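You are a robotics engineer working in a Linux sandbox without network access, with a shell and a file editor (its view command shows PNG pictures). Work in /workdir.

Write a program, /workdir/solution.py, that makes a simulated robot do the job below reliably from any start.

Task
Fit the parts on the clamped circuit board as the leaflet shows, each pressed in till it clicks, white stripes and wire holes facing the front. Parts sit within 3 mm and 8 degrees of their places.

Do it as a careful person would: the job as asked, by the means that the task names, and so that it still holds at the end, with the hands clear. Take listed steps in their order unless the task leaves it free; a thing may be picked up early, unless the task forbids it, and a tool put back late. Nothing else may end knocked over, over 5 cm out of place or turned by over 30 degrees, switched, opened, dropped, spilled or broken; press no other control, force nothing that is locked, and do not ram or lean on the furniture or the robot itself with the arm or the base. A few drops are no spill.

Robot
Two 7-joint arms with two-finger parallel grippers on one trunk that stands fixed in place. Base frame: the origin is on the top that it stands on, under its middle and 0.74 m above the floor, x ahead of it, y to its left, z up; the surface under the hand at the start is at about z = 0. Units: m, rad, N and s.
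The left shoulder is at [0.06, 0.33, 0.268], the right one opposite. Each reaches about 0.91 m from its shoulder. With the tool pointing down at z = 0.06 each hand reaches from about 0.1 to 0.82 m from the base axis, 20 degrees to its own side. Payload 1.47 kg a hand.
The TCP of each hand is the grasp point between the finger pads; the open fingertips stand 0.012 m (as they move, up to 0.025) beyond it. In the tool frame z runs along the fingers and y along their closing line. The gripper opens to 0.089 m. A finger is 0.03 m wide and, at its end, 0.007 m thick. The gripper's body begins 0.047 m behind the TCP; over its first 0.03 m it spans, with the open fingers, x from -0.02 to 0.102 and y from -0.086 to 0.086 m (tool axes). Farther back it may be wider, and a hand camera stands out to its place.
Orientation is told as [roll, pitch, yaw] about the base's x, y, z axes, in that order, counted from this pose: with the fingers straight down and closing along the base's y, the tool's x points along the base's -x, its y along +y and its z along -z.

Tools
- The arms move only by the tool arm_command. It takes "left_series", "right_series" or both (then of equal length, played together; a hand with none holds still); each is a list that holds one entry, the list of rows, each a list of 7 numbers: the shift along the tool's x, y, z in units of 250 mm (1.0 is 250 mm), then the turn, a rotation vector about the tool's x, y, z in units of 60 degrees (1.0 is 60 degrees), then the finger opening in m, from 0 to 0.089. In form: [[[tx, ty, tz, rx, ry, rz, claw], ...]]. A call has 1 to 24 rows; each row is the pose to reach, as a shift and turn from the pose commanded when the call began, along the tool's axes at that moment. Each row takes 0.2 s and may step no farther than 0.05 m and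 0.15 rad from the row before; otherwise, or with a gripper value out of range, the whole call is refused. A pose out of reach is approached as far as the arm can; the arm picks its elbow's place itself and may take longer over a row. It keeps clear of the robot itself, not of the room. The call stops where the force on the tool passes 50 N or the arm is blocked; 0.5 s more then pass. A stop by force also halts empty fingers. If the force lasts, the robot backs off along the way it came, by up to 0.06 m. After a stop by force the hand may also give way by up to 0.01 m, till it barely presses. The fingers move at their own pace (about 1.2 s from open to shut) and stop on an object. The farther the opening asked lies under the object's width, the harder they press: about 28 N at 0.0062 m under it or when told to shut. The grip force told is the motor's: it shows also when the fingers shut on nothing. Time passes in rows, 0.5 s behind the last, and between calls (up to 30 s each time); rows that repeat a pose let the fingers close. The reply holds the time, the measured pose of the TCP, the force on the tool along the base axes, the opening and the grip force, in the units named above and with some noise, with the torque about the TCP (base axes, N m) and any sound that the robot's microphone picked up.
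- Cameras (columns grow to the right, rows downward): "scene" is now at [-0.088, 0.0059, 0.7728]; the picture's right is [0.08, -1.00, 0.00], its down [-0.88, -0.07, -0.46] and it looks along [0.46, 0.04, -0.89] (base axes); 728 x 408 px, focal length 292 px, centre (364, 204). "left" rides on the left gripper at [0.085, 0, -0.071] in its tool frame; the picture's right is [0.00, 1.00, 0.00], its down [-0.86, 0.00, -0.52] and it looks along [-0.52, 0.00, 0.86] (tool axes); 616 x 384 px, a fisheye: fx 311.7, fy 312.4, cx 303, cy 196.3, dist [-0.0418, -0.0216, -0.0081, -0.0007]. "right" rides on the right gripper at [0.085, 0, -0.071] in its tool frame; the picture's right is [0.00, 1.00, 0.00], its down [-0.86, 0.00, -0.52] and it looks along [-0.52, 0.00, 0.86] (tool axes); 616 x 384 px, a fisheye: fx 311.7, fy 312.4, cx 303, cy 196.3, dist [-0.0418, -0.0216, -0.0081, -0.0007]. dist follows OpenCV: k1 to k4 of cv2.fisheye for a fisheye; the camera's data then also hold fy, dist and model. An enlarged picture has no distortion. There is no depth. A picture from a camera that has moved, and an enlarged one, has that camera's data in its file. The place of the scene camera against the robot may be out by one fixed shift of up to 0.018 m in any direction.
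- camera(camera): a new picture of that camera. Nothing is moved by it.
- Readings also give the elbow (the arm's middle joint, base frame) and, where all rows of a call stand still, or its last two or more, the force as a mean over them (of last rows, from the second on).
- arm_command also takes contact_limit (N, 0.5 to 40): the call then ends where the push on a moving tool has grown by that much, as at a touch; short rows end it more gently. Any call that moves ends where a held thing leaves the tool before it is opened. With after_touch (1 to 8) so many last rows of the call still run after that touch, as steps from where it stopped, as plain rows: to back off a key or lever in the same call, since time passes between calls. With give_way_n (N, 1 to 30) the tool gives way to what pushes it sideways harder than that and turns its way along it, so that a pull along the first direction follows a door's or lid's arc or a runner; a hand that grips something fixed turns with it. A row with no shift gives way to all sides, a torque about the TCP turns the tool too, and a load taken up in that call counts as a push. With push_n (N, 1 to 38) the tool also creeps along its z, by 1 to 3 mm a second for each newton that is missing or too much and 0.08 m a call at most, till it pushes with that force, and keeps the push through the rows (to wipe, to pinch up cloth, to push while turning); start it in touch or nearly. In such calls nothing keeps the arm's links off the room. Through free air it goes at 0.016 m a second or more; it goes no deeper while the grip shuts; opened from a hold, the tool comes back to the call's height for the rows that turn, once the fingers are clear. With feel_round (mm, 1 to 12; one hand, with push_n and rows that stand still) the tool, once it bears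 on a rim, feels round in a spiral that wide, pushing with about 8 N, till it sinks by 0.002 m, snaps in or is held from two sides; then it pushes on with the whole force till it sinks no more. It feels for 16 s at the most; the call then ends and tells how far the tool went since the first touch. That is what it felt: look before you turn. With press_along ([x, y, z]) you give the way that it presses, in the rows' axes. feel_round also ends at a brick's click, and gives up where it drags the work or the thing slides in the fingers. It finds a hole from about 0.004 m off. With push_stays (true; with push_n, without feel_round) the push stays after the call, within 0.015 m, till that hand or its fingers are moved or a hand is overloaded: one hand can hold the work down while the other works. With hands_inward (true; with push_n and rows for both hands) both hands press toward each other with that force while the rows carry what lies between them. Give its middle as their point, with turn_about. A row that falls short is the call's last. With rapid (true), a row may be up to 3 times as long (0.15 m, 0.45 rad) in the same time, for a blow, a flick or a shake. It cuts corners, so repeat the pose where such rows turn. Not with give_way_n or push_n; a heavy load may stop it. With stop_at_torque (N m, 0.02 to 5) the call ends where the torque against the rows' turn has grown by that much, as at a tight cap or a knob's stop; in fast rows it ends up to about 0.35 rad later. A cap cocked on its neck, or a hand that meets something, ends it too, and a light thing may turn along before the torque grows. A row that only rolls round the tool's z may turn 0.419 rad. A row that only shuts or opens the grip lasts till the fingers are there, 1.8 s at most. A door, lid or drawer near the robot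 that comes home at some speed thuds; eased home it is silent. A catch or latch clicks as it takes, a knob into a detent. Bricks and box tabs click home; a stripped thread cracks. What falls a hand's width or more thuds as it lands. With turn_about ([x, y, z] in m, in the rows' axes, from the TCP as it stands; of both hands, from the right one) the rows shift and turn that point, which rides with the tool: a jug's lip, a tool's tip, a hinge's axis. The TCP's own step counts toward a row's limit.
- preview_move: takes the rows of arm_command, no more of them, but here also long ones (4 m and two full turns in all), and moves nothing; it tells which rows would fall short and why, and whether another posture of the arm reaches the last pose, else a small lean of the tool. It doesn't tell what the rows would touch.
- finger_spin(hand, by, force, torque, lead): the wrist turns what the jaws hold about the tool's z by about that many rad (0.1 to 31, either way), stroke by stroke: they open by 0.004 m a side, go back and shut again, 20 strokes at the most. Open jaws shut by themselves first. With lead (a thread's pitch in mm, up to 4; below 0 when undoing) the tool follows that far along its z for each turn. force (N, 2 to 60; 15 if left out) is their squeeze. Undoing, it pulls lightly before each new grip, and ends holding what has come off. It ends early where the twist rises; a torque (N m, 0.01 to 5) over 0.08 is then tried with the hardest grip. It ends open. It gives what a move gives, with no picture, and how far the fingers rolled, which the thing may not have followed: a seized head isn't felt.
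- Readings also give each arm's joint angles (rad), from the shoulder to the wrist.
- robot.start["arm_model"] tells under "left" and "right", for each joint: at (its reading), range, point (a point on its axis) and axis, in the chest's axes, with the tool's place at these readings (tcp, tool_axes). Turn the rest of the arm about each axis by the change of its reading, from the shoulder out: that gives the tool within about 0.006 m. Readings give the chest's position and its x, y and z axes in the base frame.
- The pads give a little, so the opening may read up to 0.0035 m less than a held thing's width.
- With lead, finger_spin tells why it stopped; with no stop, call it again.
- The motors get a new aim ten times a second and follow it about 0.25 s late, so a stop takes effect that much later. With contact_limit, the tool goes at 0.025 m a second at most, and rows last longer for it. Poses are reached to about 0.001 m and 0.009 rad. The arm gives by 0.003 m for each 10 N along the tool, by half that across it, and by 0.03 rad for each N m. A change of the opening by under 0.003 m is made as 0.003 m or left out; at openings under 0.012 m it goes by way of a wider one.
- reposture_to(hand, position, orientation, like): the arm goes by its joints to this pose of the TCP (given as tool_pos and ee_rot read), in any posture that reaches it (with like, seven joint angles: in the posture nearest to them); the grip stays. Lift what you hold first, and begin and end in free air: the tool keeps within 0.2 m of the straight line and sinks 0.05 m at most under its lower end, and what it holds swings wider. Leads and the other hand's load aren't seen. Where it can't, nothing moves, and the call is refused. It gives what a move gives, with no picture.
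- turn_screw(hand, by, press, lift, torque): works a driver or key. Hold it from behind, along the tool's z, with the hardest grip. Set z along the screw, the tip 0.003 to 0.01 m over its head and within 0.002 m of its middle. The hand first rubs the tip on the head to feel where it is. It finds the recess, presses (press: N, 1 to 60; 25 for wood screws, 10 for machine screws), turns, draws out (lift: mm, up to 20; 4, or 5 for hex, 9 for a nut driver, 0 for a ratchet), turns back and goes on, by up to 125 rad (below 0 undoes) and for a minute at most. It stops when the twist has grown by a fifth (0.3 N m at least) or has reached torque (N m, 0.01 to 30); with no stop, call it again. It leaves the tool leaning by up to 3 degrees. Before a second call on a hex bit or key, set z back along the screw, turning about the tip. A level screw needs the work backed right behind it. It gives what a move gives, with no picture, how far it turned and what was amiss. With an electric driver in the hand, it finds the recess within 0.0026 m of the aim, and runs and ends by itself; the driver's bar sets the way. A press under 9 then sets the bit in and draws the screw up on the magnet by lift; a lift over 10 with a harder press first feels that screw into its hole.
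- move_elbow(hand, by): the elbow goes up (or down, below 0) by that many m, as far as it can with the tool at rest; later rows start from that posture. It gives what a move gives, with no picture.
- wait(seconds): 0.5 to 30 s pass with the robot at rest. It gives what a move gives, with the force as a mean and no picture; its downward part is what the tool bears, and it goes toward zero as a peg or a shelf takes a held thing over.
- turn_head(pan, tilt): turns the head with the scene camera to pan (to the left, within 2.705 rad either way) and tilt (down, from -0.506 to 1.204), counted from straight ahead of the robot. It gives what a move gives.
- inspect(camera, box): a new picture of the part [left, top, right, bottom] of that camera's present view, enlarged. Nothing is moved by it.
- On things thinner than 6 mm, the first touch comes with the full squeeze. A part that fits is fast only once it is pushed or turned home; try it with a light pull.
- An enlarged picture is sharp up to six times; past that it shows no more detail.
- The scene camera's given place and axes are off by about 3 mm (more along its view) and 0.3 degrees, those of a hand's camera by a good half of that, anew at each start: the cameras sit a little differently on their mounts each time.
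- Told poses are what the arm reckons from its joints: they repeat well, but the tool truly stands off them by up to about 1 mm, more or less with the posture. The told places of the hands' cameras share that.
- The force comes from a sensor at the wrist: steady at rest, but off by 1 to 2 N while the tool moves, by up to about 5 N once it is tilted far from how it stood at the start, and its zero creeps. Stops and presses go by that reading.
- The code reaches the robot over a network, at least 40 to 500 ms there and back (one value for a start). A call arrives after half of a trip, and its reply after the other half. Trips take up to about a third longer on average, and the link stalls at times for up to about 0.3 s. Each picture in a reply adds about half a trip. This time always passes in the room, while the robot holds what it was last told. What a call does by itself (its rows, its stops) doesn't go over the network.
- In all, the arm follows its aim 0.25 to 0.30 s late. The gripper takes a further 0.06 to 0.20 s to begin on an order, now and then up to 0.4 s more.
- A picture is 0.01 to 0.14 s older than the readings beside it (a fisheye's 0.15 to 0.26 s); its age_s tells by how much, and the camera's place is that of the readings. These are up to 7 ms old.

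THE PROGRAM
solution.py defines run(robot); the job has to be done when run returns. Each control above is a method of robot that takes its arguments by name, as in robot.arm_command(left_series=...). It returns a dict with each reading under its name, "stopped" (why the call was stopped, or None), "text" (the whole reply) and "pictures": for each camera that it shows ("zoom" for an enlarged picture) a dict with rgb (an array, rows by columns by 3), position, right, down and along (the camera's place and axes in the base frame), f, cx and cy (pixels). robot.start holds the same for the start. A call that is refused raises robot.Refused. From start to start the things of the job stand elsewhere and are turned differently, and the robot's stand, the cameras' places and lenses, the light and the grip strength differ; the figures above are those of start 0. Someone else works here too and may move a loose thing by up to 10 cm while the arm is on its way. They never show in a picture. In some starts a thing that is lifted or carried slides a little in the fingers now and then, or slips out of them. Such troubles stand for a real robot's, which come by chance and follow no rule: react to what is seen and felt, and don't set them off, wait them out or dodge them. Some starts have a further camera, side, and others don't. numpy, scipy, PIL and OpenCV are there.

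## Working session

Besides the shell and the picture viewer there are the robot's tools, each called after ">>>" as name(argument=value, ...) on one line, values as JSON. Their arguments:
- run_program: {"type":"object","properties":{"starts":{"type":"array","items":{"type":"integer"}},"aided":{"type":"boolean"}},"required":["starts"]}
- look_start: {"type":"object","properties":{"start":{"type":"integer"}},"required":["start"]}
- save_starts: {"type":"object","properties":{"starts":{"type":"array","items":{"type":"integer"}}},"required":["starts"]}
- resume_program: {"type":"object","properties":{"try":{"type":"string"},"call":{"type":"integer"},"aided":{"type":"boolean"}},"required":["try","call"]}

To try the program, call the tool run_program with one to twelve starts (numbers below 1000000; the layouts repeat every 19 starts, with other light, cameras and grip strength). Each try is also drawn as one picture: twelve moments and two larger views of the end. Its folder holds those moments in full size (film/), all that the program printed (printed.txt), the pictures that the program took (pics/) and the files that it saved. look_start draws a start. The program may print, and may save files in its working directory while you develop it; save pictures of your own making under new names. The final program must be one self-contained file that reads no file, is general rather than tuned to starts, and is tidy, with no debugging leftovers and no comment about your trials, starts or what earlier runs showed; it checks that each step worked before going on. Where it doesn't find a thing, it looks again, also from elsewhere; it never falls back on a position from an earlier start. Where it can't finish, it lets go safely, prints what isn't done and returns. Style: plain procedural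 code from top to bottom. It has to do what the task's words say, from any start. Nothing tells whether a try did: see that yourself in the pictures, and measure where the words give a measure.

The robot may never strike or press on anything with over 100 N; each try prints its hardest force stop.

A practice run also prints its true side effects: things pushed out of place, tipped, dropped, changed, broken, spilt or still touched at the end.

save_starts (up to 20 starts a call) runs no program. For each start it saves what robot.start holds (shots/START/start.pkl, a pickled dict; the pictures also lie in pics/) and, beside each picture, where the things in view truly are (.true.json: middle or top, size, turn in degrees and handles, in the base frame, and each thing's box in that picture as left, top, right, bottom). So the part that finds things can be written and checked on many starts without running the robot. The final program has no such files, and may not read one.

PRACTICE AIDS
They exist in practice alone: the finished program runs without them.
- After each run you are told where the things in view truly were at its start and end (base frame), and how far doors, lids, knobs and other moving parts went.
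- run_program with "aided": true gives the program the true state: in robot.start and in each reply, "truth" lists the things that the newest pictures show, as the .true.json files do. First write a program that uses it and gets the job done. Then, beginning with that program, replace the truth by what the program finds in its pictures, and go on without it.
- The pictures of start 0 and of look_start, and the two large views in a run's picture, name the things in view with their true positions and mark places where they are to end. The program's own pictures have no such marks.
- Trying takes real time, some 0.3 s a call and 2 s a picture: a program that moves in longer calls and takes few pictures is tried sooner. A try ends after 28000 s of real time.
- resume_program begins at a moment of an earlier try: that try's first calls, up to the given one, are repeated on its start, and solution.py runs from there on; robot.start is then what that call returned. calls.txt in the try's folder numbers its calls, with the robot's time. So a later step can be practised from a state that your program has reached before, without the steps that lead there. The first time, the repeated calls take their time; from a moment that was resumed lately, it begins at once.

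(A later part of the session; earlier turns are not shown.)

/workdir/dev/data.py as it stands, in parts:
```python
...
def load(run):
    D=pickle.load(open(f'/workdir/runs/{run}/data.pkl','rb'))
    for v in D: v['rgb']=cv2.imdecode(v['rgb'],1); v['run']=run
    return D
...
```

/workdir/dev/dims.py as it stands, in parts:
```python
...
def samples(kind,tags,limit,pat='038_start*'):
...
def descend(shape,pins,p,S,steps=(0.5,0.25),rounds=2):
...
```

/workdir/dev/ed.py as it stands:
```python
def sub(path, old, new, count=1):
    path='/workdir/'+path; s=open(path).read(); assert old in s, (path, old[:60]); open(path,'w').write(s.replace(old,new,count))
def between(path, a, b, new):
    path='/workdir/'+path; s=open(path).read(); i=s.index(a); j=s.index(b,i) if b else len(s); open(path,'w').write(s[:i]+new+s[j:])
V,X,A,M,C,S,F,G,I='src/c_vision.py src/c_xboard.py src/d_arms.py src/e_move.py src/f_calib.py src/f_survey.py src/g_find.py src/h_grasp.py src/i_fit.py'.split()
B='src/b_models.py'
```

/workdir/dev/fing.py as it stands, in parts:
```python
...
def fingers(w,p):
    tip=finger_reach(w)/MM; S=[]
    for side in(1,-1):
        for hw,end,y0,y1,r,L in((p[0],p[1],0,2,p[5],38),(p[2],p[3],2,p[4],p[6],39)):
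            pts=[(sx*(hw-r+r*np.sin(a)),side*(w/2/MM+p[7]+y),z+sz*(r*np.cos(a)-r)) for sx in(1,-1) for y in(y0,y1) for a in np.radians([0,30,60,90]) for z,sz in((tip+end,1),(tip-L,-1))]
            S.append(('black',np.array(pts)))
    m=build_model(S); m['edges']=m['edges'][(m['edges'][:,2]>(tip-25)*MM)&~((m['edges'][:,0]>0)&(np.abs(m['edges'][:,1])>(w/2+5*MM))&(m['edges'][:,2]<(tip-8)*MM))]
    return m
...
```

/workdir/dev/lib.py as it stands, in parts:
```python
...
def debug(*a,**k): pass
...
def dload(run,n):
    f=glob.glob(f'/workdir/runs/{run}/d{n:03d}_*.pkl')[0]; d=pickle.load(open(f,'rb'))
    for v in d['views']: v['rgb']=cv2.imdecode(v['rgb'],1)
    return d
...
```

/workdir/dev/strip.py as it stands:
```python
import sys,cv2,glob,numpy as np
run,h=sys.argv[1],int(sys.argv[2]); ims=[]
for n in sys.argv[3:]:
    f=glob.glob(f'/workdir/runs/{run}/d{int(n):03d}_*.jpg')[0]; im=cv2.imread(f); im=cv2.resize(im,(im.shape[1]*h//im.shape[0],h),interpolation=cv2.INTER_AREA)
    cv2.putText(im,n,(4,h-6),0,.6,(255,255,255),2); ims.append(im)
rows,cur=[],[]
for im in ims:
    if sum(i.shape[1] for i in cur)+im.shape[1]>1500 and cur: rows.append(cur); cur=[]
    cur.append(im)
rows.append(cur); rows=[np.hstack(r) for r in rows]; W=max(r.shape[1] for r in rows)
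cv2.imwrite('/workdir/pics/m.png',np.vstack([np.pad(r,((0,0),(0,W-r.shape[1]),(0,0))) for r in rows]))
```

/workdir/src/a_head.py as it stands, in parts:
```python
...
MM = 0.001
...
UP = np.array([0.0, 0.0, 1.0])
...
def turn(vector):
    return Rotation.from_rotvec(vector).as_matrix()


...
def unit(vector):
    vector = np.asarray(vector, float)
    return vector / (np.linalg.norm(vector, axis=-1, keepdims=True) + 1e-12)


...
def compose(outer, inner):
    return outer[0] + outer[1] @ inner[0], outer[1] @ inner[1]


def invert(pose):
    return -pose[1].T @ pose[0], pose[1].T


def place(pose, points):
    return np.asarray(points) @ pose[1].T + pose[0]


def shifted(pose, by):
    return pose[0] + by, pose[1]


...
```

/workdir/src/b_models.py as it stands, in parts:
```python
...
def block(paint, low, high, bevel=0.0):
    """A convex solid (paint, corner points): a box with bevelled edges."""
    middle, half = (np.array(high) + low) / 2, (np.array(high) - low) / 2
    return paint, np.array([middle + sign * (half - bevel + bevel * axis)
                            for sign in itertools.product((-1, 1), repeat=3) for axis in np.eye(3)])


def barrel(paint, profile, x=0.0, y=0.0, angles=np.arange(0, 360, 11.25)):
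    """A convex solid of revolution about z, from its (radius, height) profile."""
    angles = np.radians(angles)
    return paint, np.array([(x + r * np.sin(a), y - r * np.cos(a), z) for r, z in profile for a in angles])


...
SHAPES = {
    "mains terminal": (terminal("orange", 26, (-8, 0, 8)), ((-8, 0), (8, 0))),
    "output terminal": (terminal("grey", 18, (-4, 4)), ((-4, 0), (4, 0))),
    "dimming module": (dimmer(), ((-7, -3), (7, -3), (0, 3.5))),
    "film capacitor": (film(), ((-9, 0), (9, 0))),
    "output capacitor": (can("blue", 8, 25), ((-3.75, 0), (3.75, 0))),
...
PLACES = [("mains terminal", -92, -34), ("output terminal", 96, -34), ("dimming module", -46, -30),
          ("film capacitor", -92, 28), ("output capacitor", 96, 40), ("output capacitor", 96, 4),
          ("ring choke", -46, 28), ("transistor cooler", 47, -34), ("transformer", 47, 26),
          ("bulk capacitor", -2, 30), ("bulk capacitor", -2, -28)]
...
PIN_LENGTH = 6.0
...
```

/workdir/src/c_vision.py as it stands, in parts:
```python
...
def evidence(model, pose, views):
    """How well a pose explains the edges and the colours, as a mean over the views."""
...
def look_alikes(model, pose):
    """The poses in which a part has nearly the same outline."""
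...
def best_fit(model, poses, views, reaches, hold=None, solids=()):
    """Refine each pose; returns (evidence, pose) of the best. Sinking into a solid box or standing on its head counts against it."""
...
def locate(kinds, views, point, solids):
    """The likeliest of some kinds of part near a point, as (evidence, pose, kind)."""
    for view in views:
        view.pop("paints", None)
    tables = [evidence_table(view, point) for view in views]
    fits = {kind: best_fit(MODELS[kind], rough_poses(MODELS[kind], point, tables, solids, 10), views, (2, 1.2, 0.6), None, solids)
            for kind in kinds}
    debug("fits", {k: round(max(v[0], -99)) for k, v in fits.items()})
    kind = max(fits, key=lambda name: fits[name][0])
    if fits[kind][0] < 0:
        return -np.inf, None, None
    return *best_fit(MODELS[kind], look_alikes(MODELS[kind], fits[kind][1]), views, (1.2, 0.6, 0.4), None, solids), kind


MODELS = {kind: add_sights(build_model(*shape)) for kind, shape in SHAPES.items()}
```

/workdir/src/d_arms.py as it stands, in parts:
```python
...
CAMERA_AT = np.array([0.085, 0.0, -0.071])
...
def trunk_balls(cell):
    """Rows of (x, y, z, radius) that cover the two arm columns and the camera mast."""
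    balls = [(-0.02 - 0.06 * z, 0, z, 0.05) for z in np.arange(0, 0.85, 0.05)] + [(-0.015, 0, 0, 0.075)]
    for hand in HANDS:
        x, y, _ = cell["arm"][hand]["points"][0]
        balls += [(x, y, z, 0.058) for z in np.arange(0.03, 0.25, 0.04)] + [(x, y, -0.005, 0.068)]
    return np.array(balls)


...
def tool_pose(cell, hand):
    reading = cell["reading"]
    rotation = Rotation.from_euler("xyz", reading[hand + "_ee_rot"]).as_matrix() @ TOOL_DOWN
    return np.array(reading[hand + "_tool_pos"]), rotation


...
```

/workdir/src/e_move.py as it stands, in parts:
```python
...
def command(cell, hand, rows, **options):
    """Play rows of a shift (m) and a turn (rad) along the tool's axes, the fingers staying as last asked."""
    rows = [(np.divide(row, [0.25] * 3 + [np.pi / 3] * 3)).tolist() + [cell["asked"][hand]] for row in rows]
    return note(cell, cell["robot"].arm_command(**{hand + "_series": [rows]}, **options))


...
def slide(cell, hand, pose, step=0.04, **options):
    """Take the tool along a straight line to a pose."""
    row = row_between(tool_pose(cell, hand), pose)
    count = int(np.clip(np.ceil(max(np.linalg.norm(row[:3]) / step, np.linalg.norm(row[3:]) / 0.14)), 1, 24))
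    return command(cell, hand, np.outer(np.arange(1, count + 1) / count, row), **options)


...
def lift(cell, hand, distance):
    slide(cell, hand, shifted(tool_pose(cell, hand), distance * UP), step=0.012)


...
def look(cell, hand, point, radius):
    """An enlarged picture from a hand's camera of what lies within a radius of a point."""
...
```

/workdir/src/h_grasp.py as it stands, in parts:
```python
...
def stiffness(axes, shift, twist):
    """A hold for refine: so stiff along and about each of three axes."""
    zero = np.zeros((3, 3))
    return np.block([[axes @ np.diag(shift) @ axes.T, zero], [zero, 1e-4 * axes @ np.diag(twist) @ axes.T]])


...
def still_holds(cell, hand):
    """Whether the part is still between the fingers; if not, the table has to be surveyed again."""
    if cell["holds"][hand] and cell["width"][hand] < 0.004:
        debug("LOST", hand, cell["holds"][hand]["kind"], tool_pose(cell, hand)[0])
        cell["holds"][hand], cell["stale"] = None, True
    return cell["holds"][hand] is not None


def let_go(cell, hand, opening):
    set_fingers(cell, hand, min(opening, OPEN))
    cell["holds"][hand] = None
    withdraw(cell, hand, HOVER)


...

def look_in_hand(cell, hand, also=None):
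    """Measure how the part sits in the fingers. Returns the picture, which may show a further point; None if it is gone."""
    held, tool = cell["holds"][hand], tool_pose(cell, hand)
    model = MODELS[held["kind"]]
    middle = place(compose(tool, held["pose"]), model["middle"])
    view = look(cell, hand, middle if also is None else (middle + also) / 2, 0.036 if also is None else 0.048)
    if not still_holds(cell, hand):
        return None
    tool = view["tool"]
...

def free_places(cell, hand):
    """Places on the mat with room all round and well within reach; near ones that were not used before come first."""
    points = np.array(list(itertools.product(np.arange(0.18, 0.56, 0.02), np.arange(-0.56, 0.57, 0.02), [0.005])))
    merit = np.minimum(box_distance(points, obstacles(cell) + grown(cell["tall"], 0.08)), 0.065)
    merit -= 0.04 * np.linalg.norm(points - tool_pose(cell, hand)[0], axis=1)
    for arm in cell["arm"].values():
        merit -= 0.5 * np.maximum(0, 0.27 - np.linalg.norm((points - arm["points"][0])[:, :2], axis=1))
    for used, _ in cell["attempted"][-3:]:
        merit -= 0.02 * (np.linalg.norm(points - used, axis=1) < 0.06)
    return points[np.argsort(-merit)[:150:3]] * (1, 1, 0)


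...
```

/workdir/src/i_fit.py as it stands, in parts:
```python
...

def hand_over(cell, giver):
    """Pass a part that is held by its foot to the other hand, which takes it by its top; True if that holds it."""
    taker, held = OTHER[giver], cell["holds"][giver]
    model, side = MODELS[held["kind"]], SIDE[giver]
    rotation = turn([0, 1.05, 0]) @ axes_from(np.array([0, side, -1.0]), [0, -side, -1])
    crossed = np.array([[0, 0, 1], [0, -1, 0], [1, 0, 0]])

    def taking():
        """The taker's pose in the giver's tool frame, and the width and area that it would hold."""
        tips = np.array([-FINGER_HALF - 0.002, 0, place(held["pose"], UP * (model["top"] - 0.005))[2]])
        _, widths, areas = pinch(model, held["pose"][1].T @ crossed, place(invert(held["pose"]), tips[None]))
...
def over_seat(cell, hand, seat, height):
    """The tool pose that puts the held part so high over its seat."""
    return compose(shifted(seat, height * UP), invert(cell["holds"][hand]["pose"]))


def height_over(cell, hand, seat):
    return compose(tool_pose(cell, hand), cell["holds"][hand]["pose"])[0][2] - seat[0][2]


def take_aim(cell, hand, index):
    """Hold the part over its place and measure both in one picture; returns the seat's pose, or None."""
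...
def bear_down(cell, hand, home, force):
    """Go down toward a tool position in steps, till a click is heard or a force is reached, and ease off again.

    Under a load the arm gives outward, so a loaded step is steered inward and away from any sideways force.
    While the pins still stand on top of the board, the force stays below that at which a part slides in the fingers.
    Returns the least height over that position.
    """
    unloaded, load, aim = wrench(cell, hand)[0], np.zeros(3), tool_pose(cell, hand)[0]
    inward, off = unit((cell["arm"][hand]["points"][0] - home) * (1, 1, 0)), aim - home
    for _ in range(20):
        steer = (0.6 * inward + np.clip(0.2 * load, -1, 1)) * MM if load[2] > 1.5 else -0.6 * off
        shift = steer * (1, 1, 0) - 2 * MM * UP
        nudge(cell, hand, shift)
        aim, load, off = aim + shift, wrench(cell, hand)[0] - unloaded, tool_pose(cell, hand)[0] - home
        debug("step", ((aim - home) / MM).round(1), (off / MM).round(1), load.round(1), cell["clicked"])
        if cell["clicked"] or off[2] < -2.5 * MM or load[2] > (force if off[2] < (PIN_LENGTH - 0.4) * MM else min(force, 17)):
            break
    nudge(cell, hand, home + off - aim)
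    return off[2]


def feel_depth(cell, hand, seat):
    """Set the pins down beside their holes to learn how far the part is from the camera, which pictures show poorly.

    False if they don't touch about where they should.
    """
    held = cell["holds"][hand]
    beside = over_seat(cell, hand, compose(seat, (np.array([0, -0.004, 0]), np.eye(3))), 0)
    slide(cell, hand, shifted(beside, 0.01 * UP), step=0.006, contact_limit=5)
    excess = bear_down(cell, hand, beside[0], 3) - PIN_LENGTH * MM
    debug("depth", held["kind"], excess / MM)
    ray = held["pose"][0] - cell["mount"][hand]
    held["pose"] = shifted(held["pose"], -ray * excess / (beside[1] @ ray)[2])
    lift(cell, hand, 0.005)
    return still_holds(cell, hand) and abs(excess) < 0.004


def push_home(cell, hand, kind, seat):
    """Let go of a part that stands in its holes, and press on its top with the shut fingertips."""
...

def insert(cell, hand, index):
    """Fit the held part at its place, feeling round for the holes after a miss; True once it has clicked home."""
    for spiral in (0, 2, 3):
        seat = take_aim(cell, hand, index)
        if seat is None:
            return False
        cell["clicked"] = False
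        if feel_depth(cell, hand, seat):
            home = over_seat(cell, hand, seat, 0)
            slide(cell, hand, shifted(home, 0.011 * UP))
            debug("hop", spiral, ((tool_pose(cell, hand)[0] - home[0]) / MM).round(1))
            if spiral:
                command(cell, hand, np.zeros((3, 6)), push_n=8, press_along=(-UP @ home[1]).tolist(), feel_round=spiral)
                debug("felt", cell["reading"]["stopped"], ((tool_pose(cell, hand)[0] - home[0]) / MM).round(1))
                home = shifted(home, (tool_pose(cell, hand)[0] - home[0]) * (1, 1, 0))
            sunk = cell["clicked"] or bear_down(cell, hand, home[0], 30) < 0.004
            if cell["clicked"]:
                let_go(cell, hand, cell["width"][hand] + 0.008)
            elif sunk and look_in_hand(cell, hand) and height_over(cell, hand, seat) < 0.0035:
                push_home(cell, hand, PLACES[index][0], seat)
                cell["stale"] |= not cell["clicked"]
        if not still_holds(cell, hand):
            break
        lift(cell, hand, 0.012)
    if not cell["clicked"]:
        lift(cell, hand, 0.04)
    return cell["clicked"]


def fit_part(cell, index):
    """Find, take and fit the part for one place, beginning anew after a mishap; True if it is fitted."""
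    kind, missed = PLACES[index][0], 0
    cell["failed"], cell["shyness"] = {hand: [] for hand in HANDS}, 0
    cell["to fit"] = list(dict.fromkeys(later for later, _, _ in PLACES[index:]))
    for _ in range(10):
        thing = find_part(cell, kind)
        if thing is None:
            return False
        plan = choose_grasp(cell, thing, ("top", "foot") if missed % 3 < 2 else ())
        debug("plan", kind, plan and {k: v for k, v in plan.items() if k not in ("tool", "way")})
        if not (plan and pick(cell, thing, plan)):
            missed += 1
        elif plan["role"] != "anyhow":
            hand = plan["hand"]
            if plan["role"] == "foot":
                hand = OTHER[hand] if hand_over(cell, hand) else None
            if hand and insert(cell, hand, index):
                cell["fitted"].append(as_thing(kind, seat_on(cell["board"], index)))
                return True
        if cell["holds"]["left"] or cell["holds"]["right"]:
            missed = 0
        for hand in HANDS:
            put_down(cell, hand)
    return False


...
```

```bash
cd /workdir && python - <<'EOF'
import sys; sys.path.insert(0,'dev')
from ed import *
sub(A,'''    """Rows of (x, y, z, radius) that cover the two arm columns and the camera mast."""
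    balls = [(-0.02 - 0.06 * z, 0, z, 0.05) for z in np.arange(0, 0.85, 0.05)] + [(-0.015, 0, 0, 0.075)]
''','''    """Rows of (x, y, z, radius) that cover the two arm columns and the camera mast with its foot and its drive."""
    balls = [(-0.02 - 0.06 * z, 0, z, 0.05) for z in np.arange(0, 0.85, 0.05)]
    balls += [(-0.015, 0, 0, 0.075), (0.02, 0, 0.093, 0.036), (0.05, 0, 0.093, 0.036)]
''')
sub(V,'''    """The likeliest of some kinds of part near a point, as (evidence, pose, kind)."""''',
'''    """The likeliest of some kinds of part near a point, as (evidence, pose, kind).

    A fit that is nearly as good when slid lengthwise rests on the edges of some longer thing, and doesn't count.
    """''')
between(V,'''    if fits[kind][0] < 0:''','''

MODELS = {''','''    if fits[kind][0] > 0:
        score, pose = best_fit(MODELS[kind], look_alikes(MODELS[kind], fits[kind][1]), views, (1.2, 0.6, 0.4), None, solids)
        lengthwise = 0.003 * unit(pose[1][:, 2] * (1, 1, 0))
        if all(evidence(MODELS[kind], shifted(pose, side * lengthwise), views) < 0.7 * score for side in (1, -1)):
            return score, pose, kind
    return -np.inf, None, None
''')
between(G,'def look_in_hand','def free_places','''def pose_in_fingers(kind, pose, view):
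    """The pose that a hand's picture shows for a held part, which may have slid, skewed or rolled from a pose."""
    model, axes = MODELS[kind], view["tool"][1]
    middle, by_top = place(pose, model["middle"]), abs(axes[:, 2] @ pose[1][:, 2]) > 0.7
    shift = (0.4, 10, 0.4) if by_top else (1.5, 10, 1.5)
    hold = stiffness(axes, shift, (3 if model["round"] and not by_top else 300, 3, 300))
    score, fitted = best_fit(model, [pose], [view], (1.5, 0.8, 0.5), hold)
    slips = [compose((middle + axes @ (x, 0, z), turn(angle * axes[:, 1])), shifted(pose, -middle))
             for x, z, angle in itertools.product((-0.003, 0, 0.003), np.arange(-9, 7, 3) * MM, (-0.25, 0, 0.25))]
    slipped = best_fit(model, slips, [view], (2, 1, 0.5), hold)
    debug("slipped", round(score), round(slipped[0]))
    if slipped[0] > score + 6:
        score, fitted = slipped
    skews = [compose((middle, turn(angle * axes[:, axis])), shifted(fitted, -middle)) for axis in (0, 2) for angle in (-0.15, 0.15)]
    skewed = best_fit(model, skews, [view], (2, 1, 0.5), stiffness(axes, shift, (3, 3, 3)))
    debug("skewed", round(score), round(skewed[0]))
    if skewed[0] > score + 15:
        score, fitted = skewed
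    if by_top or model["round"]:
        rolls = np.arange(1, 12) * np.pi / 6 if model["round"] else [np.pi]
        rolled = best_fit(model, [compose(fitted, (np.zeros(3), turn(UP * roll))) for roll in rolls], [view], (1, 0.5), hold)
        debug("rolled", round(score), round(rolled[0]))
        only_lettering_differs = kind == "film capacitor"
        if rolled[0] > score + (0 if only_lettering_differs else 10):
            score, fitted = rolled
    debug("in hand", model, pose, fitted, score, view)
    return fitted


def look_in_hand(cell, hand, also=None):
    """Measure how the part sits in the fingers. Returns the picture, which may show a further point; None if it is gone."""
    held = cell["holds"][hand]
    middle = place(compose(tool_pose(cell, hand), held["pose"]), MODELS[held["kind"]]["middle"])
    view = look(cell, hand, middle if also is None else (middle + also) / 2, 0.036 if also is None else 0.048)
    if not still_holds(cell, hand):
        return None
    held["pose"] = compose(invert(view["tool"]), pose_in_fingers(held["kind"], compose(view["tool"], held["pose"]), view))
    return view


''')
EOF
cd dev; export OMP_NUM_THREADS=1 OPENBLAS_NUM_THREADS=1; cat > t3.py <<'EOF'
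from dims import *
import re,collections
R=collections.defaultdict(list)
num=lambda s:np.array(s.split(),float)
for run in sorted(glob.glob('/workdir/runs/038*'))[int(sys.argv[1])::2]:
    first=None;last=None;st=0
    for l in open(run+'/log.txt'):
        w=l.split()
        if len(w)<2: continue
        if w[1]=='grip': first=None
        if w[1]=='in':
            last=int(w[3][1:])
            if first is None: first=last
        if w[1]=='depth' and first:
            d=float(w[-1]); kind=' '.join(w[2:-1]); r=run.split('/')[-1]
            A=dload(r,first); B=dload(r,last); first=False
            T=A['views'][0]['tool']; s=compose(invert(T),A['start']); o=compose(invert(B['views'][0]['tool']),B['pose'])
            ray=o[0]-CAMERA_AT; o=shifted(o,ray*d*MM/ray[2])
            n=compose(invert(T),pose_in_fingers(kind,A['start'],A['views'][0]))
            tl=lambda p:np.degrees(np.arcsin(p[1][0,2]))
            ray=n[0]-CAMERA_AT; e=n[0]+ray*(o[0][2]-n[0][2])/ray[2]
            print(kind[:12].ljust(12),r[-2:],f"tilt pred {tl(s):+.1f} old {tl(o):+.1f} new {tl(n):+.1f} | z err pred {(s[0][2]-o[0][2])/MM:+.1f} new {(n[0][2]-o[0][2])/MM:+.1f} | x new-old {(e[0]-o[0][0])/MM:+.1f} pred-old {(s[0][0]-o[0][0])/MM:+.1f}",flush=True)
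EOF
(python t3.py 0 > /tmp/a0.txt & python t3.py 1 > /tmp/a1.txt; wait); cat /tmp/a0.txt /tmp/a1.txt | sort | cut -c1-120
```

```text
bulk capacit 60 tilt pred -1.3 old -3.1 new -1.7 | z err pred -1.3 new +0.1 | x new-old -0.1 pred-old +0.7
bulk capacit 60 tilt pred -12.0 old -13.2 new -12.4 | z err pred -1.8 new -0.3 | x new-old -0.3 pred-old +0.9
bulk capacit 62 tilt pred -1.3 old -0.9 new -1.3 | z err pred -0.8 new +0.8 | x new-old +0.1 pred-old -0.2
bulk capacit 63 tilt pred +0.0 old -0.0 new +0.7 | z err pred -2.0 new +0.6 | x new-old -0.1 pred-old +0.6
bulk capacit 63 tilt pred -11.2 old -11.6 new -11.6 | z err pred -2.1 new +1.6 | x new-old -0.1 pred-old +1.3
bulk capacit 64 tilt pred +0.2 old +0.2 new -0.1 | z err pred -0.2 new +0.9 | x new-old +0.0 pred-old +0.2
bulk capacit 64 tilt pred +0.2 old -5.8 new +0.1 | z err pred +9.3 new +15.9 | x new-old +7.1 pred-old -11.6
bulk capacit 64 tilt pred -0.5 old +0.4 new +0.1 | z err pred -0.7 new +0.3 | x new-old +0.0 pred-old +0.9
bulk capacit 66 tilt pred +0.2 old -1.4 new -0.4 | z err pred -1.0 new +0.2 | x new-old -0.0 pred-old +1.2
bulk capacit 66 tilt pred -11.6 old -13.0 new -12.6 | z err pred -0.9 new +0.3 | x new-old +0.2 pred-old +1.3
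bulk capacit 67 tilt pred -0.9 old -1.8 new -2.2 | z err pred -1.6 new +2.9 | x new-old +0.1 pred-old +1.4
bulk capacit 67 tilt pred -11.4 old -12.9 new -12.8 | z err pred -1.3 new +2.3 | x new-old +0.2 pred-old +0.4
bulk capacit 69 tilt pred -0.6 old -1.0 new -0.9 | z err pred +0.0 new +0.6 | x new-old +0.1 pred-old +1.7
bulk capacit 69 tilt pred -0.9 old -1.8 new -0.8 | z err pred -1.4 new +0.3 | x new-old -0.2 pred-old +0.9
bulk capacit 70 tilt pred +0.1 old -0.0 new -0.3 | z err pred -0.4 new +1.3 | x new-old +0.1 pred-old +0.7
bulk capacit 70 tilt pred -0.5 old -0.4 new -0.7 | z err pred -1.1 new +0.2 | x new-old +0.0 pred-old +0.3
bulk capacit 70 tilt pred -0.9 old -2.7 new -2.1 | z err pred -2.1 new +0.5 | x new-old +0.1 pred-old -0.8
bulk capacit 73 tilt pred -0.5 old -0.8 new -0.7 | z err pred -2.2 new +1.4 | x new-old -0.3 pred-old +0.7
bulk capacit 73 tilt pred -11.4 old -12.4 new -12.0 | z err pred -1.6 new +0.7 | x new-old -0.1 pred-old +0.0
bulk capacit 75 tilt pred -0.3 old -1.7 new -1.0 | z err pred -1.1 new +0.6 | x new-old -0.2 pred-old +1.5
bulk capacit 75 tilt pred -11.0 old -12.1 new -11.1 | z err pred -2.7 new -0.2 | x new-old -0.0 pred-old +0.7
dimming modu 58 tilt pred +1.5 old +2.4 new +1.1 | z err pred -2.1 new +0.6 | x new-old +0.2 pred-old +0.9
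dimming modu 60 tilt pred -0.0 old -0.1 new -0.1 | z err pred -0.9 new -1.1 | x new-old -0.0 pred-old +1.0
dimming modu 61 tilt pred +0.6 old -0.3 new -0.5 | z err pred -1.5 new +1.9 | x new-old -0.1 pred-old +0.0
dimming modu 62 tilt pred -10.7 old -10.5 new -10.6 | z err pred -1.2 new -0.4 | x new-old +0.0 pred-old +0.3
dimming modu 63 tilt pred +0.1 old +0.3 new +0.2 | z err pred -1.0 new -0.8 | x new-old +0.0 pred-old +0.5
dimming modu 64 tilt pred +0.1 old -2.1 new +0.3 | z err pred -1.8 new -0.8 | x new-old -0.4 pred-old +1.1
dimming modu 66 tilt pred -11.2 old -11.5 new -12.0 | z err pred -1.5 new +0.9 | x new-old +0.2 pred-old +0.4
dimming modu 67 tilt pred -0.5 old -1.5 new -1.5 | z err pred -1.2 new -1.5 | x new-old +0.0 pred-old +1.0
dimming modu 69 tilt pred -0.1 old -3.9 new -2.2 | z err pred -4.5 new +0.6 | x new-old -0.2 pred-old -1.9
dimming modu 70 tilt pred +0.4 old -0.7 new -0.3 | z err pred -0.8 new -2.0 | x new-old -0.1 pred-old +1.7
dimming modu 73 tilt pred -0.8 old -2.2 new -2.2 | z err pred -1.4 new -1.6 | x new-old +0.0 pred-old +0.8
dimming modu 75 tilt pred -0.1 old -1.5 new -1.5 | z err pred -2.6 new -2.7 | x new-old -0.0 pred-old +2.2
film capacit 58 tilt pred +0.1 old -2.3 new -3.1 | z err pred -1.4 new +1.5 | x new-old -0.4 pred-old +1.0
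film capacit 60 tilt pred +0.6 old -1.2 new -0.8 | z err pred -0.5 new +1.9 | x new-old -0.1 pred-old +1.1
film capacit 61 tilt pred -0.9 old -2.6 new -2.2 | z err pred -1.5 new +2.0 | x new-old -0.2 pred-old -0.4
film capacit 62 tilt pred +3.4 old +2.8 new +2.5 | z err pred -0.4 new +0.8 | x new-old +0.0 pred-old -0.8
film capacit 63 tilt pred -0.2 old -2.0 new -3.1 | z err pred -1.0 new +1.9 | x new-old -0.3 pred-old +0.5
film capacit 64 tilt pred -0.1 old -1.5 new -3.7 | z err pred -1.8 new +2.5 | x new-old +0.4 pred-old +0.8
film capacit 66 tilt pred -0.5 old -0.5 new +0.2 | z err pred -1.9 new -1.1 | x new-old -0.5 pred-old -0.2
film capacit 67 tilt pred +0.2 old -2.0 new -1.1 | z err pred -0.1 new +1.4 | x new-old -0.0 pred-old +0.0
film capacit 69 tilt pred -0.3 old -1.6 new -1.3 | z err pred -1.3 new +2.4 | x new-old -0.1 pred-old -0.5
film capacit 70 tilt pred +0.6 old -0.4 new -0.8 | z err pred -0.8 new +0.3 | x new-old +0.0 pred-old +0.0
film capacit 73 tilt pred -2.4 old -4.9 new -6.2 | z err pred -1.9 new +2.3 | x new-old -0.1 pred-old +0.8
film capacit 75 tilt pred -0.1 old -2.0 new -1.6 | z err pred -1.9 new +1.9 | x new-old -0.1 pred-old -0.3
mains termin 58 tilt pred -0.5 old -0.7 new -0.8 | z err pred -2.1 new +0.9 | x new-old +0.2 pred-old +2.0
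mains termin 60 tilt pred +0.3 old +0.5 new -0.1 | z err pred -0.5 new +1.2 | x new-old +0.1 pred-old +2.1
mains termin 61 tilt pred -0.2 old -1.1 new -1.1 | z err pred -0.8 new -0.2 | x new-old -0.1 pred-old +1.3
mains termin 62 tilt pred +3.7 old +4.4 new +4.5 | z err pred -4.1 new +0.9 | x new-old -0.0 pred-old +2.3
mains termin 63 tilt pred -1.9 old -1.8 new -1.8 | z err pred -1.0 new +1.6 | x new-old +0.1 pred-old +1.5
mains termin 64 tilt pred +0.2 old -0.3 new +0.2 | z err pred -1.6 new -0.3 | x new-old -0.1 pred-old +1.0
mains termin 66 tilt pred +3.6 old +3.9 new +3.7 | z err pred -1.3 new -0.4 | x new-old +0.0 pred-old +0.4
mains termin 67 tilt pred +0.4 old +0.3 new +0.1 | z err pred -0.9 new +0.2 | x new-old +0.0 pred-old +0.3
mains termin 69 tilt pred -0.6 old -1.9 new -1.9 | z err pred -0.1 new -0.2 | x new-old -0.0 pred-old +1.3
mains termin 70 tilt pred +0.1 old +0.2 new -0.1 | z err pred -1.2 new -0.0 | x new-old +0.1 pred-old +0.5
mains termin 73 tilt pred +0.4 old -0.1 new -0.3 | z err pred -0.2 new +0.7 | x new-old +0.1 pred-old +1.4
mains termin 75 tilt pred +0.5 old -0.2 new -0.3 | z err pred -0.2 new -0.1 | x new-old -0.0 pred-old +1.4
output capac 58 tilt pred -0.4 old -1.4 new -1.2 | z err pred -2.0 new +1.8 | x new-old -0.0 pred-old +0.8
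output capac 58 tilt pred -0.4 old -1.6 new -1.3 | z err pred -1.1 new +1.5 | x new-old +0.0 pred-old +1.9
output capac 60 tilt pred -0.9 old -1.5 new -2.5 | z err pred -1.3 new +3.5 | x new-old +0.3 pred-old +1.7
output capac 60 tilt pred -1.5 old -4.6 new -4.0 | z err pred -4.8 new +1.1 | x new-old +0.1 pred-old -0.8
output capac 61 tilt pred +0.3 old -0.6 new +0.9 | z err pred -2.2 new -0.8 | x new-old -0.3 pred-old +0.7
output capac 61 tilt pred +0.4 old +0.6 new +0.1 | z err pred -1.1 new -0.1 | x new-old +0.1 pred-old +0.2
output capac 62 tilt pred -2.0 old -3.9 new -2.1 | z err pred -0.6 new +0.1 | x new-old -0.3 pred-old +0.7
output capac 62 tilt pred -2.1 old -1.2 new -1.6 | z err pred -1.2 new -0.1 | x new-old +0.0 pred-old +0.8
output capac 63 tilt pred +0.9 old +0.4 new +1.1 | z err pred -1.3 new +0.5 | x new-old -0.1 pred-old -0.3
output capac 63 tilt pred -2.1 old -2.9 new -3.0 | z err pred +0.2 new +0.5 | x new-old -0.0 pred-old -0.2
output capac 64 tilt pred -0.7 old -0.4 new -0.7 | z err pred -1.2 new -0.2 | x new-old +0.1 pred-old +0.1
output capac 64 tilt pred -12.0 old -12.1 new -12.6 | z err pred -0.4 new +0.9 | x new-old +0.1 pred-old -0.9
output capac 66 tilt pred +0.1 old +0.5 new -0.0 | z err pred -1.5 new -0.3 | x new-old +0.1 pred-old +0.6
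output capac 66 tilt pred -1.4 old -1.5 new -1.8 | z err pred -1.0 new -0.4 | x new-old -0.0 pred-old +1.2
output capac 67 tilt pred -0.0 old +0.2 new -0.2 | z err pred -0.3 new +0.2 | x new-old -0.0 pred-old +0.7
output capac 67 tilt pred -10.9 old -10.2 new -10.6 | z err pred -1.4 new -0.0 | x new-old +0.1 pred-old +0.2
output capac 69 tilt pred -0.5 old +0.2 new -0.2 | z err pred -1.1 new +0.3 | x new-old +0.1 pred-old +0.0
output capac 69 tilt pred -12.3 old -10.9 new -11.4 | z err pred -1.6 new -0.2 | x new-old +0.1 pred-old +0.7
output capac 70 tilt pred +0.2 old +0.2 new -0.2 | z err pred -0.8 new +0.2 | x new-old +0.0 pred-old +0.3
output capac 70 tilt pred -0.9 old -2.0 new -2.9 | z err pred -0.7 new +4.1 | x new-old +0.3 pred-old +0.8
output capac 73 tilt pred +0.0 old +0.5 new +0.4 | z err pred -0.7 new -0.5 | x new-old -0.0 pred-old +0.9
output capac 73 tilt pred -0.9 old -3.0 new -2.7 | z err pred -1.9 new +3.6 | x new-old +0.0 pred-old +0.6
output capac 75 tilt pred +0.1 old -0.9 new -0.1 | z err pred -2.1 new -0.1 | x new-old -0.0 pred-old -0.0
output capac 75 tilt pred -1.0 old -0.9 new -1.2 | z err pred -0.6 new -0.2 | x new-old -0.1 pred-old +1.7
output termi 58 tilt pred +0.5 old +0.1 new -0.0 | z err pred -1.0 new -0.4 | x new-old +0.0 pred-old +1.1
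output termi 60 tilt pred -12.1 old -13.1 new -13.1 | z err pred -0.5 new +0.1 | x new-old -0.0 pred-old +0.3
output termi 61 tilt pred +0.1 old -0.2 new -0.2 | z err pred -1.0 new -0.9 | x new-old -0.0 pred-old +1.1
output termi 62 tilt pred -1.6 old -2.3 new -2.5 | z err pred -0.5 new +0.3 | x new-old +0.0 pred-old -0.2
output termi 63 tilt pred -0.1 old +0.0 new -0.4 | z err pred -0.7 new +0.2 | x new-old +0.1 pred-old +0.4
output termi 64 tilt pred -11.5 old -11.5 new -11.5 | z err pred -0.9 new -0.5 | x new-old -0.0 pred-old +1.0
output termi 66 tilt pred +0.2 old -0.7 new -0.8 | z err pred -0.2 new -0.6 | x new-old +0.0 pred-old +0.9
output termi 67 tilt pred -12.1 old -12.5 new -12.7 | z err pred -0.4 new +0.4 | x new-old +0.0 pred-old -0.1
output termi 69 tilt pred -0.4 old -0.7 new -0.8 | z err pred -0.0 new +0.3 | x new-old -0.0 pred-old +0.7
output termi 70 tilt pred -11.6 old -11.7 new -12.1 | z err pred -1.1 new +0.1 | x new-old +0.1 pred-old -0.8
output termi 73 tilt pred -11.8 old -10.8 new -10.8 | z err pred -1.5 new -1.3 | x new-old +0.0 pred-old +1.0
output termi 75 tilt pred +0.1 old -1.2 new -0.0 | z err pred -2.5 new -0.6 | x new-old -0.2 pred-old -0.0
ring choke   58 tilt pred +3.4 old +4.8 new +2.8 | z err pred -4.4 new +0.7 | x new-old +0.8 pred-old +4.7
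ring choke   58 tilt pred -0.2 old +0.1 new +2.2 | z err pred +0.3 new +1.0 | x new-old -0.2 pred-old -0.2
ring choke   60 tilt pred +4.1 old +5.1 new +2.8 | z err pred +0.9 new +5.6 | x new-old +0.6 pred-old -0.2
ring choke   61 tilt pred +0.0 old +15.5 new -0.0 | z err pred +2.7 new +4.9 | x new-old +4.9 pred-old +1.6
ring choke   62 tilt pred +12.3 old +12.5 new +12.6 | z err pred -1.2 new -0.8 | x new-old +0.0 pred-old +1.6
ring choke   63 tilt pred +2.4 old +2.8 new +4.5 | z err pred -4.7 new -1.3 | x new-old +0.2 pred-old +5.2
ring choke   64 tilt pred +0.3 old +11.0 new -0.7 | z err pred -0.6 new +2.0 | x new-old +3.1 pred-old +4.4
ring choke   66 tilt pred +4.0 old +4.7 new +2.4 | z err pred -2.8 new +1.7 | x new-old +0.6 pred-old +2.4
ring choke   67 tilt pred -12.5 old -13.3 new -11.2 | z err pred -1.0 new -0.3 | x new-old -1.4 pred-old +0.3
ring choke   69 tilt pred -0.1 old -1.0 new -0.6 | z err pred -1.2 new +1.2 | x new-old -0.2 pred-old -0.5
ring choke   70 tilt pred +0.5 old +0.8 new +1.2 | z err pred -0.7 new -0.3 | x new-old -0.0 pred-old +1.1
ring choke   73 tilt pred -0.2 old +11.1 new +1.3 | z err pred -0.6 new +0.6 | x new-old +2.7 pred-old +3.0
ring choke   75 tilt pred -10.9 old -11.3 new -10.6 | z err pred -2.4 new +0.3 | x new-old -0.5 pred-old +0.1
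transformer  58 tilt pred +0.1 old +1.8 new +0.0 | z err pred -1.2 new -0.2 | x new-old +1.9 pred-old +1.7
transformer  58 tilt pred +0.5 old +2.7 new +0.5 | z err pred -1.1 new -0.5 | x new-old +2.1 pred-old +2.0
transformer  60 tilt pred +0.1 old +2.0 new -1.0 | z err pred -1.5 new -0.4 | x new-old +2.6 pred-old +2.8
transformer  62 tilt pred -0.0 old -0.1 new -0.3 | z err pred -0.8 new +0.0 | x new-old +1.1 pred-old +0.6
transformer  63 tilt pred +0.3 old +0.3 new -0.3 | z err pred -1.1 new +0.3 | x new-old +1.4 pred-old +0.4
transformer  64 tilt pred +0.2 old +1.6 new -0.7 | z err pred -0.8 new +0.3 | x new-old +2.1 pred-old +1.2
transformer  64 tilt pred +0.3 old +1.7 new -0.4 | z err pred -1.0 new +0.2 | x new-old +2.0 pred-old +1.3
transformer  64 tilt pred +0.5 old +2.6 new +0.0 | z err pred -0.7 new +0.2 | x new-old +2.2 pred-old +1.2
transformer  64 tilt pred -0.0 old +0.4 new +0.3 | z err pred +0.0 new +0.5 | x new-old +1.0 pred-old +0.0
transformer  66 tilt pred +0.1 old +2.3 new -0.0 | z err pred +1.7 new +3.4 | x new-old +2.3 pred-old -0.5
transformer  66 tilt pred +0.4 old +2.4 new +0.1 | z err pred -1.6 new -1.3 | x new-old +2.2 pred-old +2.4
transformer  67 tilt pred -0.1 old -0.6 new -0.6 | z err pred -0.5 new +0.2 | x new-old +1.1 pred-old +0.7
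transformer  69 tilt pred -0.1 old -0.6 new -0.6 | z err pred -1.4 new +0.2 | x new-old +1.0 pred-old +0.6
transformer  70 tilt pred -0.2 old +0.2 new +0.2 | z err pred -0.4 new +0.3 | x new-old +0.9 pred-old +0.2
transformer  73 tilt pred +0.2 old +1.7 new -0.5 | z err pred -0.5 new -0.0 | x new-old +2.1 pred-old +1.0
transformer  73 tilt pred +0.3 old +1.7 new -0.3 | z err pred -0.9 new -0.2 | x new-old +2.1 pred-old +1.5
transformer  75 tilt pred +0.0 old +1.8 new -0.5 | z err pred -1.0 new -0.1 | x new-old +2.1 pred-old +1.6
transformer  75 tilt pred +0.3 old +1.9 new -0.0 | z err pred -1.9 new -0.4 | x new-old +1.9 pred-old +2.2
transistor c 58 tilt pred +0.2 old +0.5 new +5.1 | z err pred -3.8 new -3.0 | x new-old -1.8 pred-old +4.0
transistor c 60 tilt pred -11.4 old -13.8 new -12.1 | z err pred -1.4 new -0.4 | x new-old -0.1 pred-old +1.3
transistor c 62 tilt pred +0.9 old -2.4 new -1.2 | z err pred -5.0 new +1.4 | x new-old -0.5 pred-old -0.0
transistor c 63 tilt pred +1.3 old +0.2 new +0.2 | z err pred -0.5 new +2.3 | x new-old -0.6 pred-old -0.5
transistor c 64 tilt pred -1.5 old -4.4 new -1.8 | z err pred -2.6 new +1.1 | x new-old -1.1 pred-old +0.9
transistor c 66 tilt pred -2.7 old -6.2 new -5.2 | z err pred -5.0 new +0.7 | x new-old -0.1 pred-old -0.5
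transistor c 67 tilt pred +0.2 old +0.8 new +2.7 | z err pred -4.3 new +1.1 | x new-old -1.0 pred-old +3.7
transistor c 69 tilt pred +0.6 old -1.4 new -0.6 | z err pred -0.2 new +1.2 | x new-old -0.5 pred-old -1.8
transistor c 70 tilt pred -0.3 old -2.3 new -1.5 | z err pred -1.1 new +1.6 | x new-old +0.0 pred-old +1.0
transistor c 73 tilt pred -0.7 old -4.6 new -2.1 | z err pred -1.7 new +1.8 | x new-old -1.3 pred-old -1.4
transistor c 75 tilt pred -0.9 old -6.4 new -2.7 | z err pred -2.1 new +1.5 | x new-old -1.9 pred-old -1.9
```

```bash
cd /workdir/dev; export OMP_NUM_THREADS=1 OPENBLAS_NUM_THREADS=1; cat > t3.py <<'EOF'
from dims import *
def run(kind,shape,p):
    m0=MODELS[kind]
    S=samples(kind,('lastlook',),12)+samples(kind,('inhand',),14)+samples(kind,('examine',),8)
    S=[D for D in S if evidence(m0,D['pose'],D['views'])>40]; print(kind,len(S))
    descend(shape,SHAPES[kind][1],p,S,(0.3,0.15),1)
if sys.argv[1]=='0':
    run('film capacitor',lambda p:[block("yellow",(-p['x'],-p['y'],0),(p['x'],p['y'],p['z']),p['b'])],dict(x=13,y=6,z=20,b=0.6))
    run('dimming module',lambda p:[block("white",(-p['x'],-p['y'],0),(p['x'],p['y'],p['z']),p['b'])],dict(x=11,y=7.5,z=18,b=0.55))
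else:
    def cn(p): 
        radius,height,b=p['r'],p['h'],p['b']
        return [barrel("blue", ((radius - b, 0), (radius, b), (radius, height - b), (radius - b, height))),
            barrel("any", ((radius - p['t'], height - 1), (radius - p['t'], height + p['u']))),
            barrel("white", ((radius + 0.1, 1), (radius + 0.1, height - 0.7), (radius - 0.7, height + 0.1),
                             (radius - 2.2, height + 0.1)), angles=np.linspace(-p['a']*10, p['a']*10, 7))]
    run('output capacitor',cn,dict(r=8,h=25,b=0.8,t=2,u=0.3,a=3.3))
    run('bulk capacitor',cn,dict(r=11,h=35,b=0.8,t=2,u=0.3,a=3.3))
EOF
(python t3.py 0 > /tmp/a0.txt & python t3.py 1 > /tmp/a1.txt; wait); cat /tmp/a0.txt /tmp/a1.txt
cd /workdir && python - <<'EOF'
import sys; sys.path.insert(0,'dev')
from ed import *
sub(G,'shift = (0.4, 10, 0.4) if by_top','shift = (0.6, 10, 0.6) if by_top')
sub(I,'''        if cell["clicked"] or off[2] < -2.5 * MM or load[2] > (force if off[2] < (PIN_LENGTH - 0.4) * MM else min(force, 17)):''',
'''        if cell["clicked"] or off[2] < -2.5 * MM or load[2] > (force if off[2] < ON_PINS else min(force, 10)):''')
sub(I,'''

def hand_over(cell, giver):''','''
ON_PINS = (PIN_LENGTH - 0.3) * MM


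def hand_over(cell, giver):''')
sub(I,'def feel_depth(cell, hand, seat):','def feel_depth(cell, hand, seat, aside):')
sub(I,'''(np.array([0, -0.004, 0]), np.eye(3))), 0)''','''(aside, np.eye(3))), 0)''')
sub(I,'abs(excess) < 0.004','abs(excess) < 0.006')
between(I,'def insert(cell, hand, index):','def fit_part','''def press_in(cell, hand, seat, spiral):
    """Press the held part into its seat, feeling round for the holes if the pins stay on top; True if it has sunk in."""
    home = over_seat(cell, hand, seat, 0)
    slide(cell, hand, shifted(home, 0.011 * UP))
    debug("hop", 0, ((tool_pose(cell, hand)[0] - home[0]) / MM).round(1))
    height = bear_down(cell, hand, home[0], 30)
    if height > 0.004 and not cell["clicked"] and still_holds(cell, hand):
        debug("hop", spiral, ((tool_pose(cell, hand)[0] - home[0]) / MM).round(1))
        command(cell, hand, np.zeros((3, 6)), push_n=8, press_along=(-UP @ home[1]).tolist(), feel_round=spiral)
        debug("felt", cell["reading"]["stopped"], ((tool_pose(cell, hand)[0] - home[0]) / MM).round(1))
        if not cell["clicked"]:
            height = bear_down(cell, hand, home[0] + (tool_pose(cell, hand)[0] - home[0]) * (1, 1, 0), 30)
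    return height < 0.004


def insert(cell, hand, index):
    """Fit the held part at its place, aiming anew and feeling wider after a miss; True once it has clicked home."""
    kind, x, _ = PLACES[index]
    for spiral in (2, 3, 4):
        seat = take_aim(cell, hand, index)
        if seat is None:
            return False
        cell["clicked"] = False
        sunk = feel_depth(cell, hand, seat, np.array([-2 * np.sign(x), -3.5, 0]) * MM) and press_in(cell, hand, seat, spiral)
        if cell["clicked"]:
            let_go(cell, hand, cell["width"][hand] + 0.008)
        elif sunk and look_in_hand(cell, hand) and height_over(cell, hand, seat) < 0.0035:
            push_home(cell, hand, kind, seat)
            cell["stale"] |= not cell["clicked"]
        if not still_holds(cell, hand):
            break
        lift(cell, hand, 0.012)
    if not cell["clicked"]:
        lift(cell, hand, 0.04)
    return cell["clicked"]


''')
EOF
awk '$1>=695 && $1<=760' runs/038_start70/log.txt | cut -c1-130 | head -70
```

```text
film capacitor 34
start 71.37737024258183
0.3 71.4 {'x': 13, 'y': 6, 'z': 20, 'b': 0.6}
0.15 72.0 {'x': 13, 'y': 6, 'z': 20, 'b': 0.44999999999999996}
dimming module 29
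start 65.23146362761335
0.3 65.2 {'x': 11, 'y': 7.5, 'z': 18, 'b': 0.55}
0.15 65.9 {'x': 11, 'y': 7.5, 'z': 17.85, 'b': 0.4}
output capacitor 21
start 68.06770185793619
0.3 68.6 {'r': 8, 'h': 25, 'b': 0.8, 't': 2, 'u': 0.3, 'a': 3.0}
0.15 70.2 {'r': 8, 'h': 24.85, 'b': 0.65, 't': 2.15, 'u': 0.15, 'a': 3.0}
bulk capacitor 30
start 86.91923091717112
0.3 88.8 {'r': 11, 'h': 35, 'b': 0.5, 't': 2, 'u': 0.3, 'a': 3.0}
0.15 90.6 {'r': 11, 'h': 35, 'b': 0.5, 't': 2, 'u': 0.3, 'a': 3.15}
695 slipped 78 78
695 skewed 78 81
695 rolled 78 78
695 in hand d056 left 78.0 [-0.2 -0.1  0.1] [-0.   0.2  0. ]
695 aim 0 [0. 0. 0.]
697 step [-0.3  0.3  8.2] [ 0.5 -0.4  8.3] [-0.1  0.   0.1] False
698 step [-0.7  0.6  6.2] [-0.8 -0.1  6.3] [-0.1  0.   0.1] False
699 step [-0.2  0.6  4.2] [ 0.7 -0.4  4.9] [-0.1 -0.2  2. ] False
700 step [-0.6  1.   2.2] [ 0.6 -0.1  4.9] [ 0.7 -0.6  4.2] False
701 depth bulk capacitor -1.062775683238962
703 hop 0 [ 0.8 -0.1 11.2]
704 step [ 0.3 -0.1  9.2] [-0.6  0.3  8.8] [-0.4  0.1 -0.1] False
705 step [ 0.7 -0.2  7.2] [-0.4 -0.2  7.3] [-1.2  0.2  1.9] False
706 step [0.1 0.3 5.2] [-0.3 -0.4  6.4] [-2.   0.9  5.2] False
707 step [-0.7  0.9  3.2] [-0.6 -0.5  5.5] [-1.2  0.4  6.8] False
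708 step [-1.4  1.4  1.2] [-0.6 -0.4  5.5] [-2.5 -0.1 10.3] False
709 step [-2.3  1.9 -0.8] [-0.7 -0.4  5.4] [-2.1  1.4 14.4] False
710 step [-3.1  2.6 -2.8] [-0.8 -0.3  5.4] [-2.   1.6 17.6] False
711 step [-3.9  3.4 -4.8] [-0.9 -0.4  5.3] [-1.5  2.7 21.4] False
712 step [-4.6  4.4 -6.8] [-0.9 -0.4  5.2] [-2.9  0.7 24.4] False
713 step [-5.5  5.  -8.8] [-1.  -0.5  5. ] [-2.   1.4 25.8] False
714 step [ -6.3   5.7 -10.8] [-1.2 -0.3  4.2] [-1.4  1.3 28.8] False
715 step [ -7.    6.4 -12.8] [-1.6 -0.1  3.1] [-0.4  0.2 29. ] False
716 step [ -7.5   6.9 -14.8] [-1.4 -0.2  1.7] [-0.4  0.5 30.6] False
719 slipped 70 71
719 skewed 70 74
719 rolled 70 74
719 in hand d057 left 70.0 [-1.3  0.1 -1.3] [ 0.   2.7 -0. ]
724 hop tips [0. 0. 0.]
725 step [-0.5 -0.1  6.9] [-0.2  0.1  6.8] [ 0.2 -0.2 -0.1] False
726 step [-0.4 -0.1  4.9] [-0.2  0.   4.8] [ 0.2 -0.4 -0.3] False
727 step [-0.2 -0.2  2.9] [ 0.2 -0.3  2.8] [ 0.2 -0.2 -0.1] False
728 step [-0.3  0.   0.9] [-0.1 -0.3  0.9] [ 0.  -0.5  0. ] False
729 step [-0.3  0.2 -1.1] [-0.   1.1 -1.8] [ 0.3 -0.1 -0.3] False
730 step [-0.3 -0.5 -3.1] [ 0.1  0.  -2.9] [ 0.2 -0.2  0. ] False
760 map d058 
```

```bash
cd /workdir && python dev/strip.py 038_start70 500 54 55 56 57 && grep -E "in hand d05[4-7]|aim" runs/038_start70/log.txt | tail -12 | cut -c1-120
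```

```text
493 aim 6 [ 0.15   0.213 -0.   ]
496 aim 6 [ 0.243  0.349 -0.   ]
579 aim 2 [ 0.226  0.845 -0.001]
637 aim 1 [-0.116  0.219 -0.   ]
640 aim 1 [-0.462  0.215 -0.   ]
681 in hand d054 right 76.0 [-0.3  0.   0.2] [ 1.  -0.5 -0.1]
692 in hand d055 left 82.0 [-0.2 -0.1  3.1] [0.  1.6 0. ]
692 aim 1 [-0.36   0.339 -0.   ]
695 in hand d056 left 78.0 [-0.2 -0.1  0.1] [-0.   0.2  0. ]
695 aim 0 [0. 0. 0.]
719 in hand d057 left 70.0 [-1.3  0.1 -1.3] [ 0.   2.7 -0. ]
864 aim 2 [-0.507  0.685  0.   ]
```

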